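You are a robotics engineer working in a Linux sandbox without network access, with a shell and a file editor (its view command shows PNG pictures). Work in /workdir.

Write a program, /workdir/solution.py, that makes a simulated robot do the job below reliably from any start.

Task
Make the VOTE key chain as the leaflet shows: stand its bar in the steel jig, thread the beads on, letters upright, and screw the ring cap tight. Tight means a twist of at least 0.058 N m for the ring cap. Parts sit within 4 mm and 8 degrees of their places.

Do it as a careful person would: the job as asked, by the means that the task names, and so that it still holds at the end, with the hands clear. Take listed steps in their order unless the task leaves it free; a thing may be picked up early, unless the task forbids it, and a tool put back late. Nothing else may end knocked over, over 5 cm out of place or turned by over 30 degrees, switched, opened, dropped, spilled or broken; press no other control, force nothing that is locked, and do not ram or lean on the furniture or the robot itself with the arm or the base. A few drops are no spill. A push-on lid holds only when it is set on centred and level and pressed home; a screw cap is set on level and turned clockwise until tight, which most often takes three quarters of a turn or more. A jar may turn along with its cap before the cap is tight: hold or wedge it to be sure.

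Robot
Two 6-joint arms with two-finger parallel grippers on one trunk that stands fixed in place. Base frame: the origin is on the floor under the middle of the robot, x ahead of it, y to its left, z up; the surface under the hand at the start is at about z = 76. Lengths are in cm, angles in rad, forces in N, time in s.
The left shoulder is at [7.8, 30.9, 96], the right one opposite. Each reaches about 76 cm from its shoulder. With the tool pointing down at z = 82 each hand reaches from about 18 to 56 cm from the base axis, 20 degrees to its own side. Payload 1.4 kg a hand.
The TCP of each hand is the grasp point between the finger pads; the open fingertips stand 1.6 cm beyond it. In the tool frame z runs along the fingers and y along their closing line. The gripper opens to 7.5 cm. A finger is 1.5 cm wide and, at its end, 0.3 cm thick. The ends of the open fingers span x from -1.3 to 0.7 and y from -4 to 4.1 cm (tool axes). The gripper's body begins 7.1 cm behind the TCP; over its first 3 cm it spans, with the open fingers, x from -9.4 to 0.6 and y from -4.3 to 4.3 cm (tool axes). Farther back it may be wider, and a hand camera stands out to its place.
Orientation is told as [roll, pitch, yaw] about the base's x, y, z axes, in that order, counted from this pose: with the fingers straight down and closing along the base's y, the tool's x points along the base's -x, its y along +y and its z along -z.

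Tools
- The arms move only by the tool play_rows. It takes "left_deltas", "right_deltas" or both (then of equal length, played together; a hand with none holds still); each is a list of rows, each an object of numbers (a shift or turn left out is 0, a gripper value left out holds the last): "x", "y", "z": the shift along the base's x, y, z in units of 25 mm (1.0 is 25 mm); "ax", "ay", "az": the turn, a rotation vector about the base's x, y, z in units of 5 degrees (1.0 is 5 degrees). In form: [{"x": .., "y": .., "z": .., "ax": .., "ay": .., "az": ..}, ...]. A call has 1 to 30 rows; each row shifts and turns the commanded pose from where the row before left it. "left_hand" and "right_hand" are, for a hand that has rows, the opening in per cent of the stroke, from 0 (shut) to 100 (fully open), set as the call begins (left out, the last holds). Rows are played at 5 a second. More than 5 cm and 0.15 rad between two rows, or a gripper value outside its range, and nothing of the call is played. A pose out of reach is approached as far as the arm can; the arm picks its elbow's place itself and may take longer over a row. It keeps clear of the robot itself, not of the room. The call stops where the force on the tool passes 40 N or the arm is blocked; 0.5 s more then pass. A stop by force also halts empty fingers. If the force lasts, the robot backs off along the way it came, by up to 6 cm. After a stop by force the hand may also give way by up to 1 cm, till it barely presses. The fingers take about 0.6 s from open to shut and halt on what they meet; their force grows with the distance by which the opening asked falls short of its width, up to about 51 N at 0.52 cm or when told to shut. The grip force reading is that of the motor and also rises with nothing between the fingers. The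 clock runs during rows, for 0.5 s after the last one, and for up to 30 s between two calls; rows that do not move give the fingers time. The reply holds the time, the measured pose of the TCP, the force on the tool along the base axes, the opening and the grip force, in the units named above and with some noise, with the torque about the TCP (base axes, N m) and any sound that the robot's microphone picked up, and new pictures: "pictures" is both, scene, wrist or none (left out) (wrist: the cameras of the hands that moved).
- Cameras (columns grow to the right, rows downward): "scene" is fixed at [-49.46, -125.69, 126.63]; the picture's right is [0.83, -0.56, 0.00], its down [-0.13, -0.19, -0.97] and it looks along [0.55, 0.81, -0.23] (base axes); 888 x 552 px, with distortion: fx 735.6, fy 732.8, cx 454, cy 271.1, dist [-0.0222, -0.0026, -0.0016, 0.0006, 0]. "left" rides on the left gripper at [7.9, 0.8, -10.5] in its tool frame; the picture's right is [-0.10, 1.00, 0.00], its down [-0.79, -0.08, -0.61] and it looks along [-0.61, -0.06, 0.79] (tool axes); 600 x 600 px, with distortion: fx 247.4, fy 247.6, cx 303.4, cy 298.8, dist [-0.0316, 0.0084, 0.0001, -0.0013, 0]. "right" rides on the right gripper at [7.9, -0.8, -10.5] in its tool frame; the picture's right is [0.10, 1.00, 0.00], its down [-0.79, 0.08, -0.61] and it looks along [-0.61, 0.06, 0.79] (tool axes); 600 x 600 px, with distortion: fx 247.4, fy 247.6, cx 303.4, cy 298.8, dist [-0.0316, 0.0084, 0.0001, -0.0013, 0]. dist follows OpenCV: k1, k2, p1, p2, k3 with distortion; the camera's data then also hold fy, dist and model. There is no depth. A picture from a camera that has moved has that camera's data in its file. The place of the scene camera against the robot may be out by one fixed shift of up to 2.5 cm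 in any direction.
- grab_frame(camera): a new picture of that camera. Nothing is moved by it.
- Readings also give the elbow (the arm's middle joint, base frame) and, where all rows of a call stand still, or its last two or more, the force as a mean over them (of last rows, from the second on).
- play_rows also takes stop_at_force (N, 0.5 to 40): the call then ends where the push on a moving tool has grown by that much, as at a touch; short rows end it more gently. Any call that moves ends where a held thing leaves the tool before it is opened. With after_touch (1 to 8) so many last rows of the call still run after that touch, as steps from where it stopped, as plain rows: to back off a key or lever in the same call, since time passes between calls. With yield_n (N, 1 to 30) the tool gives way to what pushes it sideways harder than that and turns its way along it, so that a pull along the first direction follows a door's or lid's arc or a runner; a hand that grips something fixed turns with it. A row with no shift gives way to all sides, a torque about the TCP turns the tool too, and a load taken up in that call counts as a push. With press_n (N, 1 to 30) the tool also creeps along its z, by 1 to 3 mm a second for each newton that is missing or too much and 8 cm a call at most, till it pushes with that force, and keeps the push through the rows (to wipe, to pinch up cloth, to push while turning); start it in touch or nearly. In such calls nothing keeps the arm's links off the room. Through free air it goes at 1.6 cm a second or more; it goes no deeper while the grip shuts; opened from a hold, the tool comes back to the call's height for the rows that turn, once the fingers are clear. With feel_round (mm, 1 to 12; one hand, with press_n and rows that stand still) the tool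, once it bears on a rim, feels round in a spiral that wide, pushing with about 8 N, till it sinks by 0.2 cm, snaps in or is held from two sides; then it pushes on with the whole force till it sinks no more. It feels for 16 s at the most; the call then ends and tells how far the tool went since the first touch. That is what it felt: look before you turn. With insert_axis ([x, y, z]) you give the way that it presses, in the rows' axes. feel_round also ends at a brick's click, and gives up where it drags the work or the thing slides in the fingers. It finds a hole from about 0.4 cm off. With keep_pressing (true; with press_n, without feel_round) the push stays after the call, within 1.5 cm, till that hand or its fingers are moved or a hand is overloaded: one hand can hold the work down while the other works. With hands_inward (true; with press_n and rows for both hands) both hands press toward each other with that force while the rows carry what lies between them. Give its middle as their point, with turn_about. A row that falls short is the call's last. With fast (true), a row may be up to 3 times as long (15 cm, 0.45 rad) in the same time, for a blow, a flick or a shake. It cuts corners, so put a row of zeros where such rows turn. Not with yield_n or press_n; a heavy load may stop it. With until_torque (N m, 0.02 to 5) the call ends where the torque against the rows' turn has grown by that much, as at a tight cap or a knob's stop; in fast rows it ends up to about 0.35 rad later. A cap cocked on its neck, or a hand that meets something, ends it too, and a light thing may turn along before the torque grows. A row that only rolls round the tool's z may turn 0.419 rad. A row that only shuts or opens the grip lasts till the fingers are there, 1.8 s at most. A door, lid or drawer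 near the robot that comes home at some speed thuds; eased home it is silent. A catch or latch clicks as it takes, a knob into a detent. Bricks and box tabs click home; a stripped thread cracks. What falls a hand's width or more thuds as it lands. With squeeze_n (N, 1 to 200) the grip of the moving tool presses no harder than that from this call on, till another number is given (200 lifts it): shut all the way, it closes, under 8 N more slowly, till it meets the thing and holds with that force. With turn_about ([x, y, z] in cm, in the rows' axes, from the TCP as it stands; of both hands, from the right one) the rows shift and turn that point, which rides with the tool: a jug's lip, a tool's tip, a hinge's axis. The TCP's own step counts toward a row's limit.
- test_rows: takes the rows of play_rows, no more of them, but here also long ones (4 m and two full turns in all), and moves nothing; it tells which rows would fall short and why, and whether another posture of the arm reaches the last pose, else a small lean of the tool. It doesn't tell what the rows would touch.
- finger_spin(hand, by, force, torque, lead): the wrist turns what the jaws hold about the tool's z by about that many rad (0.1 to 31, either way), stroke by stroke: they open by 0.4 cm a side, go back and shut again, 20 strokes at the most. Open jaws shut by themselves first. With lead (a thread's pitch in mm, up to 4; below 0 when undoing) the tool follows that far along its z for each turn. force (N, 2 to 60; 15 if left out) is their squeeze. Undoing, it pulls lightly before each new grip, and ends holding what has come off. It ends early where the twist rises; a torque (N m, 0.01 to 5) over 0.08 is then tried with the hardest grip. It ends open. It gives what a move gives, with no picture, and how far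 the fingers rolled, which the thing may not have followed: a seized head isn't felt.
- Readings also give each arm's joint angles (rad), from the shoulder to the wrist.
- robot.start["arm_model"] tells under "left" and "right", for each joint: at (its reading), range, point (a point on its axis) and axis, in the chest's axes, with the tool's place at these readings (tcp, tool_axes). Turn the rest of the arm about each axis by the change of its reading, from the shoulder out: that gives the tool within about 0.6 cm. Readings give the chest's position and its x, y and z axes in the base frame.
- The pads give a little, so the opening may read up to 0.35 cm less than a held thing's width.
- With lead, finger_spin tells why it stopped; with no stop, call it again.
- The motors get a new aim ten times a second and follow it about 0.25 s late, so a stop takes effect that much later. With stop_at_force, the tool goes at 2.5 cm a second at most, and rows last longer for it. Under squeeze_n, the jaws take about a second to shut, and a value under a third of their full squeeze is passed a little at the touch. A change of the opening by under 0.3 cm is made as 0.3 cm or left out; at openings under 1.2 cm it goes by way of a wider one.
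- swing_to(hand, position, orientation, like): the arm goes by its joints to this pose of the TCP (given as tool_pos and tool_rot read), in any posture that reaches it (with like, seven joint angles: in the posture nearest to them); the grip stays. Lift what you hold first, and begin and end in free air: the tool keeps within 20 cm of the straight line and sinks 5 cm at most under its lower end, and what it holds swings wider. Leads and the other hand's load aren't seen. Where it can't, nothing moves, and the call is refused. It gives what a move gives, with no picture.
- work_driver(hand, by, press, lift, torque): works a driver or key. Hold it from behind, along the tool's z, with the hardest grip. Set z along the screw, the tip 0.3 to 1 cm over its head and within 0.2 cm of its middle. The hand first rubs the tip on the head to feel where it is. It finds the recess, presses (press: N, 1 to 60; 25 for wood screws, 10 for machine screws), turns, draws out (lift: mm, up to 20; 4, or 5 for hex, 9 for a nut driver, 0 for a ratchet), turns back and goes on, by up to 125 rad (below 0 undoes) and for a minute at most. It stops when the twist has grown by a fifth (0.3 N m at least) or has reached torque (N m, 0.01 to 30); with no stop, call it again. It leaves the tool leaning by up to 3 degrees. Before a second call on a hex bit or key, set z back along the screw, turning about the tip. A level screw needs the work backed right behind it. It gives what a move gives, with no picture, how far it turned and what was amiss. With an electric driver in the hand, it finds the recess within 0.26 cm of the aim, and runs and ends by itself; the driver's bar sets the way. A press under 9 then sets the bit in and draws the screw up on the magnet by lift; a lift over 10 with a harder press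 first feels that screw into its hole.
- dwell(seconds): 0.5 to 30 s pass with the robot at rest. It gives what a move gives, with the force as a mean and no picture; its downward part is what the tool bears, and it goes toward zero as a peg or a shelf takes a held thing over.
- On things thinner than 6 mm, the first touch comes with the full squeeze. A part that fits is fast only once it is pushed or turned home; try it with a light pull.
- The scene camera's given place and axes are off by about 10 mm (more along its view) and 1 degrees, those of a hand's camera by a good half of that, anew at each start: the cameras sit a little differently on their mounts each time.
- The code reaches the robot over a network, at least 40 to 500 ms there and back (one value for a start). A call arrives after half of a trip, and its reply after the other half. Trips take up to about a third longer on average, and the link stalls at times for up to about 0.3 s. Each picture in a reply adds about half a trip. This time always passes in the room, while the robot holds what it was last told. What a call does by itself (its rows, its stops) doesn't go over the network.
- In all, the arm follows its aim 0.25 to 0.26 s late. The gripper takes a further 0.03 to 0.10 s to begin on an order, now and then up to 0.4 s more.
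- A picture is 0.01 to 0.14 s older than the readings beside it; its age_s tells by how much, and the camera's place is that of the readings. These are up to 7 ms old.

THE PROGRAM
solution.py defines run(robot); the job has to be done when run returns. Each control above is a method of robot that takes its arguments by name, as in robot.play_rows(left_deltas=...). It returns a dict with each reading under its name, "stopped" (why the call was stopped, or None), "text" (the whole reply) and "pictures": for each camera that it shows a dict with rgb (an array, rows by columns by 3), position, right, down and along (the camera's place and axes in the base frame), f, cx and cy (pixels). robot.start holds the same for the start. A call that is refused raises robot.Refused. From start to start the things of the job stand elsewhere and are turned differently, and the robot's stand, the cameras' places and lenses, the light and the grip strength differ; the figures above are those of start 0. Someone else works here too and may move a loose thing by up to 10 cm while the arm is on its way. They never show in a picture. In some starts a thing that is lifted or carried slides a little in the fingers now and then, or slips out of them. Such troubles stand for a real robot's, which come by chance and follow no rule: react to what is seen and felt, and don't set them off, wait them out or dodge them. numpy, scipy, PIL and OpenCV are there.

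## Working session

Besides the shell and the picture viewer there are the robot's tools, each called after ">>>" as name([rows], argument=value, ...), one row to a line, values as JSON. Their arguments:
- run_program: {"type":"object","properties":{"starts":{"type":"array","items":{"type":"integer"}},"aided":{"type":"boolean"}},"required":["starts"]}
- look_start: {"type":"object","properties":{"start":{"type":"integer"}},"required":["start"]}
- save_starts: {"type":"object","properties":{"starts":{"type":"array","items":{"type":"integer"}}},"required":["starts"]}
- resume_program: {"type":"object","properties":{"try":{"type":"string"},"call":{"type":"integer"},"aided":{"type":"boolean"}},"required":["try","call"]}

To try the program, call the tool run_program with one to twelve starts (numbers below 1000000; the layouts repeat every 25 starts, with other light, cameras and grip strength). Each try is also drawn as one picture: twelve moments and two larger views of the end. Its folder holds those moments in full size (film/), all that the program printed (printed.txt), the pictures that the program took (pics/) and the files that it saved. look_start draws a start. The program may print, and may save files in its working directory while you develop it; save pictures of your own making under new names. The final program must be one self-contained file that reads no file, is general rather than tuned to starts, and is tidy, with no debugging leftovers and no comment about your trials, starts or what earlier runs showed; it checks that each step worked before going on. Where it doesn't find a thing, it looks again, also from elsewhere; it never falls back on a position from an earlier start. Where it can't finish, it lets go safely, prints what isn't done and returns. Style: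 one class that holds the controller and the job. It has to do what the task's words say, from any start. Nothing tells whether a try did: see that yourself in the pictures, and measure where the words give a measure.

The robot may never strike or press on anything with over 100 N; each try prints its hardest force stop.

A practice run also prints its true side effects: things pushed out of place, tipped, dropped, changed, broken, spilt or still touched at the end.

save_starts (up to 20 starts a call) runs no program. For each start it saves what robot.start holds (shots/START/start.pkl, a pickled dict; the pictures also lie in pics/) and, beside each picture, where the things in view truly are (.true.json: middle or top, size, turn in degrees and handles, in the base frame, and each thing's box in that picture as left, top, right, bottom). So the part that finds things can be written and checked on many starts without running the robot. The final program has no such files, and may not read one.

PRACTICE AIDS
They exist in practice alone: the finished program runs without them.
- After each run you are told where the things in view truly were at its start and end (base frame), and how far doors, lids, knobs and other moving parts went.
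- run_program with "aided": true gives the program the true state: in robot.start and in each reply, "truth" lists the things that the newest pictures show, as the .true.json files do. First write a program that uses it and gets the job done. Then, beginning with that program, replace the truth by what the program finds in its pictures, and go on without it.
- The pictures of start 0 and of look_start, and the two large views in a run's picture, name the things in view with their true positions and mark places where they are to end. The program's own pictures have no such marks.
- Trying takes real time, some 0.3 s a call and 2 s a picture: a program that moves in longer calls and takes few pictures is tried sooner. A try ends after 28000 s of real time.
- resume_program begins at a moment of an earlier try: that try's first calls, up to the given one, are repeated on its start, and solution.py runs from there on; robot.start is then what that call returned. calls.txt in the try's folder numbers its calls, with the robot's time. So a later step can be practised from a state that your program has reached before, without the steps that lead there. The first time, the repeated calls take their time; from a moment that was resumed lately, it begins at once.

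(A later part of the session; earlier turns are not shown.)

```bash
cd /workdir; cat dev/p2b.py dev/p3.py dev/p4.py
```

```text
# ---------------------------------------------------------------- finding things on the bench

CUBE_SIDES = np.array([np.eye(3), rx(np.pi)] + [rz(k * np.pi / 2) @ rx(np.pi / 2) for k in range(4)])


def blobs(mask, places):
    """The places (x, y) of each patch of a mask, the largest first."""
    labels, count = ndimage.label(mask)
    return sorted((places[labels == k + 1][:, :2] for k in range(count)), key=len, reverse=True)


def rectangle(points):
    """The middle, length, breadth and heading of the smallest rectangle round points."""
    middle, (a, b), angle = cv2.minAreaRect(np.float32(points))
    return np.array(middle), max(a, b), min(a, b), rad(angle) + (np.pi / 2 if b > a else 0.0)


def opened(mask, size):
    return cv2.morphologyEx(np.uint8(mask), cv2.MORPH_OPEN, np.ones((size, size), np.uint8))


def find_board(views):
    """The pose of the wooden board, or None."""
    top = TABLE + BOARD[2]
    image, places = plan_view(views, *BENCH, top, 0.2)
    wood = (image[..., 0] - image[..., 2]) / (image.sum(-1) + 0.1) > 0.1
    for patch in blobs(opened(wood, 9), places):
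        middle, length, breadth, yaw = rectangle(patch)
        if abs(length - BOARD[0]) < 3 and abs(breadth - BOARD[1]) < 2.5:
            T = pose(rz(yaw), [*middle, top])
            T = fit(board_model, views_of(views, T[:3, 3], 10, 4.0), T, blurs=(0.8, 0.5, 0.3, 0.15, 0.1))[0]
            ends = [T, T @ pose(rz(np.pi))]
            blocks = [fit(block_model, views_of(views, apply(end, BLOCK_AT), 6), end, (0, 0, 0, 0.1, 0.1, 0.1))[1]
                      for end in ends]
            return ends[int(np.argmax(blocks))]
    return None


def find_table(views):
    """A frame on the table's front edge with x away from the robot, and rows (x, y, how far it is bare all round)."""
    image, places = plan_view(views, *BENCH, TABLE, 0.25)
    light, tint = image.mean(-1), (image[..., 0] - image[..., 2]) / (image.sum(-1) + 0.1)
    labels, _ = ndimage.label(opened((light > 0.6) & (np.abs(tint) < 0.06), 5))
    bare = (labels > 0) & (np.bincount(labels.ravel())[labels] > 2400)
    front = places[bare.argmax(0), np.arange(bare.shape[1])][bare.any(0)]
    slope, start = stats.siegelslopes(front[:, 0], front[:, 1])
    room = 0.25 * ndimage.distance_transform_edt(np.pad(bare, 1))[1:-1, 1:-1]
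    return pose(rz(-np.arctan(slope)), [start, 0.0, TABLE]), np.c_[places[::4, ::4, :2].reshape(-1, 2), room[::4, ::4].ravel()]


def triangulate(views, pairs):
    """The places of matched features that were seen from clearly different directions."""
    places = []
    for i, j, rays_i, rays_j in pairs:
        A, B = views[i].T, views[j].T
        a, b, base = rays_i @ A[:3, :3].T, rays_j @ B[:3, :3].T, B[:3, 3] - A[:3, 3]
        cosine = (a * b).sum(1)
        along = (a @ base - cosine * (b @ base)) / (1 - cosine ** 2 + 1e-9)
        good = (np.abs(epipolar(A, B, rays_i, rays_j)[0]) < 0.8) & (cosine < np.cos(rad(10))) & (along > 3)
        places.append((A[:3, 3] + a * along[:, None])[good])
    return np.vstack(places)


def find_plane(points, normal, within, width):
    """The unit normal, near the given one, and the points of the plane that holds most of the points."""
    random, best = np.random.default_rng(0), points[:0]
    for a, b, c in points[random.integers(len(points), size=(600, 3))]:
        tried = unit(np.cross(b - a, c - a))
        if abs(tried @ normal) > np.cos(within):
            best = max(best, points[np.abs((points - a) @ tried) < width], key=len)
    if len(best) < 20:
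        return None, best
    for _ in range(3):
        middle = best.mean(0)
        found = np.linalg.eigh(np.cov(best.T))[1][:, 0]
        best = points[np.abs((points - middle) @ found) < width]
    return found * np.sign(found @ normal), best


def find_leaflet(views, points, board):
    """The pose of the leaflet that stands behind the board, or None."""
    behind = points - board[:3, 3]
    behind = points[(behind[:, 0] > 0) & (behind[:, 0] < 30) & (behind[:, 2] > 1) & (behind[:, 2] < 32)]
    normal, sheet = find_plane(behind, ry(LEAFLET_LEAN)[:, 0], 0.4, 0.25) if len(behind) > 20 else (None, None)
    if normal is None:
        return None
    R = rz(heading(normal)) @ ry(LEAFLET_LEAN)
    foot = sheet.mean(0) - R[:, 2] * (sheet[:, 2].mean() - TABLE) / R[2, 2]
    middle = np.array([0.0, 0.0, 10.0])
    seen = views_of(views, foot + R @ middle, 8, 4.0)
    shifts = np.outer(np.arange(-16, 16, 0.3), R[:, 1])
    T = best_of(leaflet_model, seen, foot + R @ middle, [R], shifts, 0.5, 1, middle, 38.0)[0]
    return fit(leaflet_model, seen, T, SLIDING, blurs=(0.4, 0.2))[0]


def sweep(model, views, tiles, turns, heights, blur, size):
    """Poses on square tiles of the bench where a thing of this size seems to be, the likeliest first."""
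    shifts, found = grid_of(TILE / 2, blur, heights), []
    for centre in tiles:
        patches = close_ups(views_of(views, centre, 6), centre, 0.8 * TILE + size, blur)
        for R in turns if len(patches) > 1 else ():
            scores = agreement(model, patches, pose(R, centre), np.broadcast_to(R, (len(shifts), 3, 3)), centre + shifts)
            found += [(scores[k], pose(R, centre + shifts[k])) for k in np.argsort(-scores)[:150] if scores[k] > 0.1]
    poses = []
    for _, T in sorted(found, key=lambda pair: -pair[0]):
        if all(np.hypot(*(T[:2, 3] - other[:2, 3])) > 1.3 * size for other in poses):
            poses.append(T)
    return poses


def best_fit(model, views, options, **how):
    return max((fit(model, views, T, **how) for T in options), key=lambda found: found[1], default=(None, -1.0))


def find_jig(views, tiles, empty=True):
    model, turns = functools.partial(jig_model, empty=empty), [rz(a) for a in rad(np.arange(0, 180, 15))]
    options = sweep(model, views, tiles, turns, (TABLE + JIG[2] - tiles[0][2],), 0.5, 5.0)[:3]
    fits = [fit(model, views_of(views, T[:3, 3], 7, 2.0), T, SLIDING, blurs=(0.4, 0.2, 0.1, 0.06)) for T in options]
    return max(fits, key=lambda found: found[1], default=(None, -1.0))


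def colour_at(views, centre):
    """The white-balanced colour of a bead's body at centre."""
    colours = []
    for view in views:
        spots = [circle(centre, view.T[:3, 3] - centre, radius, 16)[:, :3] for radius in (0.4, 0.65)]
        colours.append(sample(view.rgb, project(view, np.vstack(spots))) / white_of(view))
    return np.vstack(colours)


def kinds_for(colours):
    """The kinds of part that may show these colours."""
    red, green, blue = (colours / (colours.sum(1, keepdims=True) + 0.05)).T
    if np.mean((red > 0.5) & (green < 0.26)) > 0.25:
        return ["T"]
    if np.mean(blue > 0.43) > 0.25:
        return ["V"]
    if np.mean(colours.max(1) < 0.22) > 0.45:
        return ["bar", "O", "E"]
    return ["E"] if np.mean(blue < 0.16) > 0.4 else ["round", "O", "cap", "E"]


def search(name, views, centre):
    """The pose of a part that lies, stands or leans with its body near centre, and how well it fits."""
    model, kind = model_of(name), kind_of(name)
    near, close = grid_of(0.4, 0.2, (-0.4, 0.0, 0.4)), grid_of(0.1, 0.1, (-0.1, 0.0, 0.1))
    if kind == "cube":
        leans = [np.eye(3)] + [rz(a) @ rx(rad(25)) @ rz(-a) for a in rad(np.arange(0, 360, 60))]
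        turns = [lean @ rz(a) for lean in leans for a in rad(np.arange(0, 90, 15))]
        blanks = [fit(blank_model, views, T, blurs=(0.15,))[0] for T in best_of(blank_model, views, centre, turns, near, 0.2, 3)]
        options = [T for blank in blanks
                   for T in best_of(model, views, blank[:3, 3], blank[:3, :3] @ CUBE_SIDES, close, 0.12, 2)]
        return best_fit(model, views, options)
    if kind == "round":
        turns = [np.eye(3)] + [rz(a) @ rx(rad(tilt)) for tilt, step in ((25, 60), (50, 30), (78, 18))
                               for a in rad(np.arange(0, 360, step))]
        options = best_of(model, views, centre, turns, grid_of(0.5, 0.1), 0.12, 4)
        return best_fit(model, views, options, sway=(0.5, 0.5, 0.5, 0.3, 0.3, 0.07), blurs=(0.12, 0.06))
    if kind == "cap":
        turns = [rz(a) @ rx(rad(tilt)) @ rz(rad(roll)) for a in rad(np.arange(0, 360, 15))
                 for tilt, roll in ((0, 0), (80, 0), (98, 0), (113, 0), (95, -25), (95, 25))]
        options = [T for body in (0.7, RING_HEIGHT)
                   for T in best_of(model, views, centre, turns, near * 1.5, 0.22, 3, body * UP, 5.0)]
        return best_fit(model, views, options)
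    turns = [rz(a) for a in rad(np.arange(0, 90, 15))] + [rz(a) @ rx(np.pi / 2 + 0.04) for a in rad(np.arange(0, 360, 6))]
    model = functools.partial(bar_model, BLOCK[2])
    options = [T for body in (1.0, 1.8) for T in best_of(model, views, centre, turns, near, 0.25, 2, body * UP, 13.0)]
    return best_fit(model, views, options)


def squared_up(name, T):
    """T without its tilt, where the part rests nearly flat on one of its faces."""
    axes = T[:3, :3].T if kind_of(name) == "cube" else T[None, :3, 2]
    axis = axes[np.abs(axes[:, 2]).argmax()]
    axis = axis * np.sign(axis[2])
    within = {"cube": 10, "round": 14}.get(kind_of(name), 5)
    return pose(turn_onto(axis, UP) @ T[:3, :3], T[:3, 3]) if angle_between(axis, UP) < rad(within) else T

# ---------------------------------------------------------------- room for the hand

def finger_section(z):
    """A finger's back edge, front edge and thickness at the tool's z."""
    return [np.interp(-z, -FINGER[:, 0], FINGER[:, k]) for k in (1, 2, 3)]


@functools.cache
def hand_shape(hand):
    """Balls (x, y, z, radius, finger) that cover a hand; finger is -1 or 1 for those that ride on one."""
    balls = []
    for z in np.r_[1.6:-0.5:-0.3, -1.0:-6.3:-0.65]:
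        back, front, thick = finger_section(z)
        gap = 0.3 if z > -0.9 else 0.7
        for x in np.linspace(back, front, int((front - back) / gap) + 2):
            for y in np.linspace(0, thick, int(thick / 0.9) + 2):
                balls += [(x, side * y, z, 0.0, side) for side in (-1, 1)]
    balls += [(x, y, z, 1.0, 0) for x in np.linspace(-8.8, 0.6, 9) for y in np.linspace(-3.8, 3.8, 7)
              for z in (-7.1, -9.4)]
    balls += [(-4.4, 0.0, z, 3.6, 0) for z in (-11.5, -13.5, -15.5)]
    balls += [(x, 0.8 * SIDE[hand], -11.5, 0.9, 0) for x in np.arange(0.0, 7.0)]
    balls += [(8.3, 0.8 * SIDE[hand], -11.0, 2.4, 0)]
    return np.array(balls)


def hand_balls(hand, T, width):
    """The centres and radii of balls that cover the hand at T and its forearm."""
    shape = hand_shape(hand)
    centres = apply(T, shape[:, :3] + np.outer(shape[:, 4], [0.0, width / 2, 0.0]))
    q = joints_for(T, hand)
    if q is None:
        return centres, shape[:, 3]
    chain = arm_chain(q, hand)[0]
    arm = np.vstack([np.linspace(chain[1], chain[2], 7), np.linspace(chain[2], chain[3], 3)])
    return np.vstack([centres, arm]), np.r_[shape[:, 3], [4.0] * 7, [4.8] * 3]


def box(T, centre, size):
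    return T @ pose(p=centre), np.array(size, float) / 2


def clearance(centres, radii, boxes):
    """The least gap between balls and boxes."""
    least = np.inf
    for T, half in boxes:
        over = np.abs((centres - T[:3, 3]) @ T[:3, :3]) - half
        worst = over.max(1)
        near = worst - radii < least
        if near.any():
            gaps = norm(np.maximum(over[near], 0), axis=1) + np.minimum(worst[near], 0) - radii[near]
            least = min(least, gaps.min())
    return least


def hand_mask(lens, eye, width, size):
    """1 where a camera, at eye in a gripper's tool frame, sees past that gripper."""
    camera, mask = Record(lens=lens, T=eye), np.ones(size, np.uint8)
    solids = [list(itertools.product((-9.4, 1.3), (-4.9, 4.9), (-6.2, -11.0))),
              list(itertools.product((-7.0, -1.5), (-3.2, 3.2), (-9.0, -15.0)))]
    for side in (-1, 1):
        sections = [list(itertools.product((back, front), (side * width / 2, side * (width / 2 + thick)), (z,)))
                    for z, back, front, thick in np.vstack([FINGER, [-7.6, *FINGER[-1, 1:]]])]
        solids += [a + b for a, b in zip(sections, sections[1:])]
    for corners in solids:
        if apply(inv(eye), corners)[:, 2].min() > 0.5:
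            cv2.fillConvexPoly(mask, cv2.convexHull(np.int32(np.round(project(camera, corners)))), 0)
    return cv2.erode(mask, np.ones((3, 3), np.uint8))


# ---------------------------------------------------------------- ways to hold and to rest the parts

PITCHES, YAWS = rad(np.arange(-180, 180, 7.5)), rad(np.arange(0, 360, 15))


def grasp(key, R, point, inside, width, spare=1.2, cost=0.0):
    """A hold with the tool's axes R and the part's point at inside in the tool frame.

    Holds that the part's symmetry makes alike have the same key.
    """
    return Record(key=key, T=pose(R, point - R @ inside), point=np.array(point, float), width=width,
                  opening=width + spare, cost=cost)


@functools.cache
def grasps_for(kind):
    found, centre = [], np.zeros(3)
    for k, pitch in enumerate(PITCHES):
        if kind == "cube":
            for depth, spare, cost in ((1.15, 1.2, 0.0), (1.15, 0.6, 0.5), (1.55, 0.8, 0.8), (1.85, 0.6, 1.5)):
                how = (centre, (0.1, 0.0, depth), 2 * CUBE, spare, cost)
                found += [grasp(("letters", k), aim(yaw, pitch), *how) for yaw in YAWS[::6]]
                found += [grasp(("holes", s, k % 12), rx(s * np.pi / 2) @ aim(0.0, pitch), *how) for s in (-1, 1)]
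        elif kind == "round":
            for spare, cost in ((1.2, 0.0), (0.6, 0.5)):
                found += [grasp(("waist", k), aim(yaw, pitch), centre, (0.15, 0.0, 1.15), 2 * BALL, spare, cost)
                          for yaw in YAWS]
        elif kind == "bar":
            found += [grasp(("shaft", k, j % 6), aim(yaw, pitch), 7.0 * UP, (0.0, 0.0, 0.5), 2 * SHAFT, 1.6)
                      for j, yaw in enumerate(YAWS)]
        else:
            found += [grasp(("ring", k), aim(yaw, pitch), RING_HEIGHT * UP, (0.1, 0.0, 1.3), 2 * (RING + WIRE), 1.0)
                      for yaw in YAWS[6::12]]
    return found


def rests_for(kind):
    """The poses in which a part may be put down, over the origin."""
    if kind == "cube":
        return [pose(rz(yaw) @ side, CUBE * UP) for side in CUBE_SIDES for yaw in YAWS[:6]]
    if kind == "round":
        return [pose(side, BALL_HALF * UP) for side in CUBE_SIDES[:2]]
    if kind == "bar":
        return [pose(rz(yaw)) @ pose(rx(np.pi / 2), (0.0, 5.0, FOOT[0] / 2)) for yaw in YAWS]
    lying = [pose(rz(yaw)) @ pose(rx(rad(97)), (0.0, 2.0, 0.78)) for yaw in YAWS]
    return lying + [pose(rz(yaw)) for yaw in YAWS[:12]]

# ---------------------------------------------------------------- the controller and the job

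class KeyChainJob:
    def __init__(self, robot):
        self.robot = robot
        self.reply = robot.start
        self.mount = {hand: inv(reading_pose(robot.start, hand)) @ camera_pose(robot.start["pictures"][hand])
                      for hand in HANDS}
        self.lens = {hand: lens_of(robot.start["pictures"][hand]) for hand in HANDS}
        self.size = robot.start["pictures"]["right"]["rgb"].shape[:2]
        self.errors = {hand: np.zeros(len(ARM_ERROR)) for hand in HANDS}
        self.level = np.eye(4)
        self.views, self.pairs = [], []
        self.board = self.edge = self.leaflet = self.bare = None
        self.parts, self.last_seen = {}, {}
        self.load = dict.fromkeys(HANDS)
        self.threaded = []

    # ------------------------------------------------------------ where the hands are

    def eye(self, hand):
        return nudged(self.mount[hand], self.errors[hand][6:])

    def joints(self, hand):
        return joints_for(reading_pose(self.reply, hand), hand)

    def tool_at(self, hand, q):
        """The true pose of the fingers where the joints read q."""
        return self.level @ arm_chain(q + joint_error(q, hand, self.errors[hand]), hand)[1]

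    def tool(self, hand):
        return self.tool_at(hand, self.joints(hand))

    def joints_to_read(self, hand, T):
        """What the joints read with the fingers truly at T, or None out of reach."""
        q = joints_for(inv(self.level) @ T, hand)
        return None if q is None else q - joint_error(q, hand, self.errors[hand])

    def slack(self, hand, T):
        """How far the nearest joint is from its end with the fingers at T; negative out of reach."""
        q = self.joints_to_read(hand, T)
        return -1.0 if q is None else min((q - JOINT_LOW).min(), (JOINT_HIGH - q).min())

    def width(self, hand):
        return self.reply[hand + "_width"]

    # ------------------------------------------------------------ moving

    def play(self, paths, widths=None, **options):
        """Plays a list of poses, as they are read, for each hand; tells why it stopped, if it did."""
        count = max(map(len, paths.values()))
        rows = {}
        for hand, path in paths.items():
            poses = [reading_pose(self.reply, hand)] + path + path[-1:] * (count - len(path))
            steps = [between(a, b) / np.repeat([rad(5), 2.5], 3) for a, b in zip(poses, poses[1:])]
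            rows[hand] = [dict(zip(("ax", "ay", "az", "x", "y", "z"), map(float, step))) for step in steps]
        for hand, width in (widths or {}).items():
            options[hand + "_hand"] = float(np.clip(100 * width / STROKE, 0, 100))
        for first in range(0, count, 30):
            deltas = {hand + "_deltas": rows[hand][first:first + 30] for hand in rows}
            self.reply = self.robot.play_rows(**deltas, **options)
            if self.reply["stopped"]:
                break
        return self.reply["stopped"]

    def joint_path(self, hand, stops, step=3.5):
        """Poses, as they are read, along straight lines in the joints from here through these true poses."""
        path, q = [], self.joints(hand)
        for T in stops:
            goal = self.joints_to_read(hand, T)
            fine = [arm_chain(a, hand)[1] for a in np.linspace(q, goal, 7)]
            longest = max(max(norm(d[3:]) / step, norm(d[:3]) / 0.135) for d in map(between, fine, fine[1:]))
            path += [arm_chain(a, hand)[1] for a in np.linspace(q, goal, int(6 * longest) + 2)[1:]]
            q = goal
        return path

    def line_path(self, hand, T, step):
        """Poses, as they are read, that take the fingers straight to T."""
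        start = self.tool(hand)
        way = between(start, T)
        count = int(max(norm(way[3:]) / step, norm(way[:3]) / 0.1)) + 1
        joints = [self.joints_to_read(hand, nudged(start, way * k / count)) for k in range(1, count + 1)]
        if any(q is None for q in joints):
            raise RuntimeError("the way leads out of the arm's reach")
        return [arm_chain(q, hand)[1] for q in joints]

    def slide(self, hand, T, step=1.0, width=None, **options):
        widths = None if width is None else {hand: width}
        return self.play({hand: self.line_path(hand, T, step)}, widths, **options)

    def settle(self, hand, T, within=0.06, tries=5):
        """Works the fingers onto T against the joints' friction."""
        for _ in range(tries):
            off = between(self.tool(hand), T)
            if norm(off[3:]) < within and norm(off[:3]) < rad(1.0):
                break
            self.slide(hand, T)

    def obstacles(self, without=()):
        """Boxes that cover the bench and what stands on it."""
        boxes = [box(self.edge, (39.7, 0.0, -2.5), (80.0, 300.0, 5.0)), box(self.board, -BOARD[2] / 2 * UP, BOARD),
                 box(self.board, BLOCK_AT + BLOCK[2] / 2 * UP, BLOCK),
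                 box(self.leaflet, (4.6, 0.0, 15.5), (10.0, LEAFLET[0] + 1.5, 32.0)),
                 box(self.edge, (apply(inv(self.edge), self.leaflet[:3, 3])[0] + 20.0, 0.0, 15.0), (20.0, 300.0, 30.0))]
        boxes += [box(self.board, peg + 0.2 * UP, (0.35, 0.35, 0.5)) for peg in PEGS]
        for name, T in self.parts.items():
            if name not in without and not self.is_held(name):
                boxes += [box(T, *solid) for solid in SOLIDS[kind_of(name)]]
        return boxes

    def is_held(self, name):
        return any(load is not None and load.name == name for load in self.load.values())

    def room(self, hand, T, width, boxes, other=None):
        """The least gap that the hand at T leaves to these boxes and to the balls of the other hand."""
        centres, radii = hand_balls(hand, T, width)
        gap = clearance(centres, radii, boxes)
        if other is not None:
            gaps = distance.cdist(centres[::5], other[0][::5]) - radii[::5, None] - other[1][::5]
            ends = distance.cdist(centres[-22:], other[0][-22:]) - radii[-22:, None] - other[1][-22:]
            gap = min(gap, gaps.min() - 2.0, ends.min() - 2.0)
        return gap

    def other_balls(self, hand):
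        return hand_balls(OTHER[hand], self.tool(OTHER[hand]), self.width(OTHER[hand]))

    def route(self, hand, goal, width):
        """Poses through which the hand gets to goal with room around it and its load, or None."""
        boxes, other, load, start = self.obstacles(), self.other_balls(hand), self.load[hand], self.tool(hand)

        def gap_at(T):
            gap = self.room(hand, T, width, boxes, other)
            if load is not None:
                gap = min(gap, clearance(apply(T @ load.T, corners_of(load.name)), np.zeros(1), boxes))
            return gap

        def leg_is_free(a, b):
            qa, qb = self.joints_to_read(hand, a), self.joints_to_read(hand, b)
            for q in np.linspace(qa, qb, int(np.abs((qb - qa) * [55, 55, 45, 25, 20, 12]).sum() / 1.5) + 2)[1:-1]:
                T = self.tool_at(hand, q)
                wanted = min([1.5] + [gap - 0.2 + 0.15 * norm(T[:3, 3] - end[:3, 3]) for end, gap in ends])
                if gap_at(T) < wanted:
                    return False
            return True

        def detours(T):
            lifts = [[0, 0, 4], [-3, 0, 8], [-6, 0, max(96 - T[2, 3], 2)], [-12, 0, 6], [-14, 0, max(98 - T[2, 3], 2)]]
            found = [shifted(T, by) for by in lifts + [-6 * T[:3, 2]]]
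            return [[]] + [[via] for via in found if self.slack(hand, via) > 0.02]

        ends = [(start, gap_at(start)), (goal, gap_at(goal))]
        hub = [pose(aim(-0.3 * SIDE[hand], 0.4), [30.0, 20.0 * SIDE[hand], 98.0])]
        ways = [[start] + a + b + c + [goal] for a in detours(start) for b in ([], hub) for c in detours(goal)]
        known = {}
        for way in sorted(ways, key=lambda w: norm(np.diff([T[:3, 3] for T in w], axis=0), axis=1).sum()):
            for a, b in zip(way, way[1:]):
                if (id(a), id(b)) not in known:
                    known[id(a), id(b)] = leg_is_free(a, b)
                if not known[id(a), id(b)]:
                    break
            else:
                return way[1:]
        return None

    def try_travel(self, hand, goal, width=None):
        """Takes a hand to goal through free air, sending the other hand aside if need be; False with no free way."""
        span = max(self.width(hand), width or 0.0)
        if self.room(hand, goal, span, [], self.other_balls(hand)) < 1.0 or (way := self.route(hand, goal, span)) is None:
            self.park(OTHER[hand])
            way = self.route(hand, goal, span)
        if way is not None and self.play({hand: self.joint_path(hand, way)}, None if width is None else {hand: width}):
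            raise RuntimeError("the %s hand was stopped on its way" % hand)
        return way is not None

    def travel(self, hand, goal, width=None):
        if self.slack(hand, goal) < 0 or not self.try_travel(hand, goal, width):
            raise RuntimeError("no free way for the %s hand" % hand)

    def park(self, hand):
        goal = pose(aim(0.0, 0.35), [30.0, 42.0 * SIDE[hand], 97.0])
        if norm(self.tool(hand)[:3, 3] - goal[:3, 3]) > 2:
            way = self.route(hand, goal, self.width(hand))
            if way is not None:
                self.play({hand: self.joint_path(hand, way)})

    # ------------------------------------------------------------ looking

    def snap(self, hand):
        """A picture from a hand's camera, placed by the arm's readings."""
        picture = self.robot.grab_frame(camera=hand)["pictures"][hand]
        q = joints_for(camera_pose(picture) @ inv(self.mount[hand]), hand)
        view = Record(hand=hand, rgb=picture["rgb"], lens=self.lens[hand], q=q, mount=self.mount[hand],
                      T=self.tool_at(hand, q) @ self.eye(hand))
        view.clear = hand_mask(view.lens, self.eye(hand), self.width(hand), self.size)
        view.clear &= hand_mask(view.lens, inv(self.tool(OTHER[hand])) @ view.T, self.width(OTHER[hand]), self.size)
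        return view

    def viewpoint(self, hand, target, eyes, reach=13.0, slope=rad(60), apart=0.7, other=None):
        """A pose from which the hand's camera sees target from about reach and slope, and from apart from eyes."""
        eye, width, here = self.eye(hand), self.width(hand), self.tool(hand)
        mask = cv2.erode(hand_mask(self.lens[hand], eye, width, self.size), np.ones((51, 51), np.uint8))
        boxes, options = self.obstacles() + [box(self.edge, (40.0, 0.0, 2.5), (80.0, 300.0, 5.0))], []
        for yaw, pitch, below in itertools.product(heading(target - shoulder(hand)) + rad(np.arange(-90, 91, 15)),
                                                   rad([-10, 5, 20, 35, 48, 60]), rad([0, 12, 24, 36])):
            R = aim(yaw, pitch)
            sight = eye[:3, :3] @ [0.0, -np.sin(below), np.cos(below)]
            if sample(mask, project(Record(lens=self.lens[hand], T=eye), eye[:3, 3] + sight)) < 1:
                continue
            sight = R @ sight
            novelty = min([angle_between(sight, target - other_eye) for other_eye in eyes] + [apart])
            for far in (1.0, 1.25, 1.6, 2.1):
                T = pose(R, target - reach * far * sight - R @ eye[:3, 3])
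                way = 0.1 * norm(T[:3, :3] - here[:3, :3]) + norm(T[:3, 3] - here[:3, 3]) / 100
                options.append((far + 0.8 * abs(np.arcsin(-sight[2]) - slope) - 2 * novelty + way, T))
        for cost, T in sorted(options, key=lambda option: option[0]):
            if self.slack(hand, T) > 0.06 and self.room(hand, T, width, boxes, other) > 1.5:
                return cost, T
        return np.inf, None

    def inspect(self, target, count, hands=HANDS, **how):
        """New views of a place from different sides."""
        views = []
        for _ in range(count):
            eyes = [view.T[:3, 3] for view in views]
            options = [(*self.viewpoint(hand, target, eyes, **how), hand) for hand in hands if self.load[hand] is None]
            for _, T, hand in sorted(options, key=lambda option: option[0]):
                if T is not None and self.try_travel(hand, T):
                    views.append(self.snap(hand))
                    break
        return views
```

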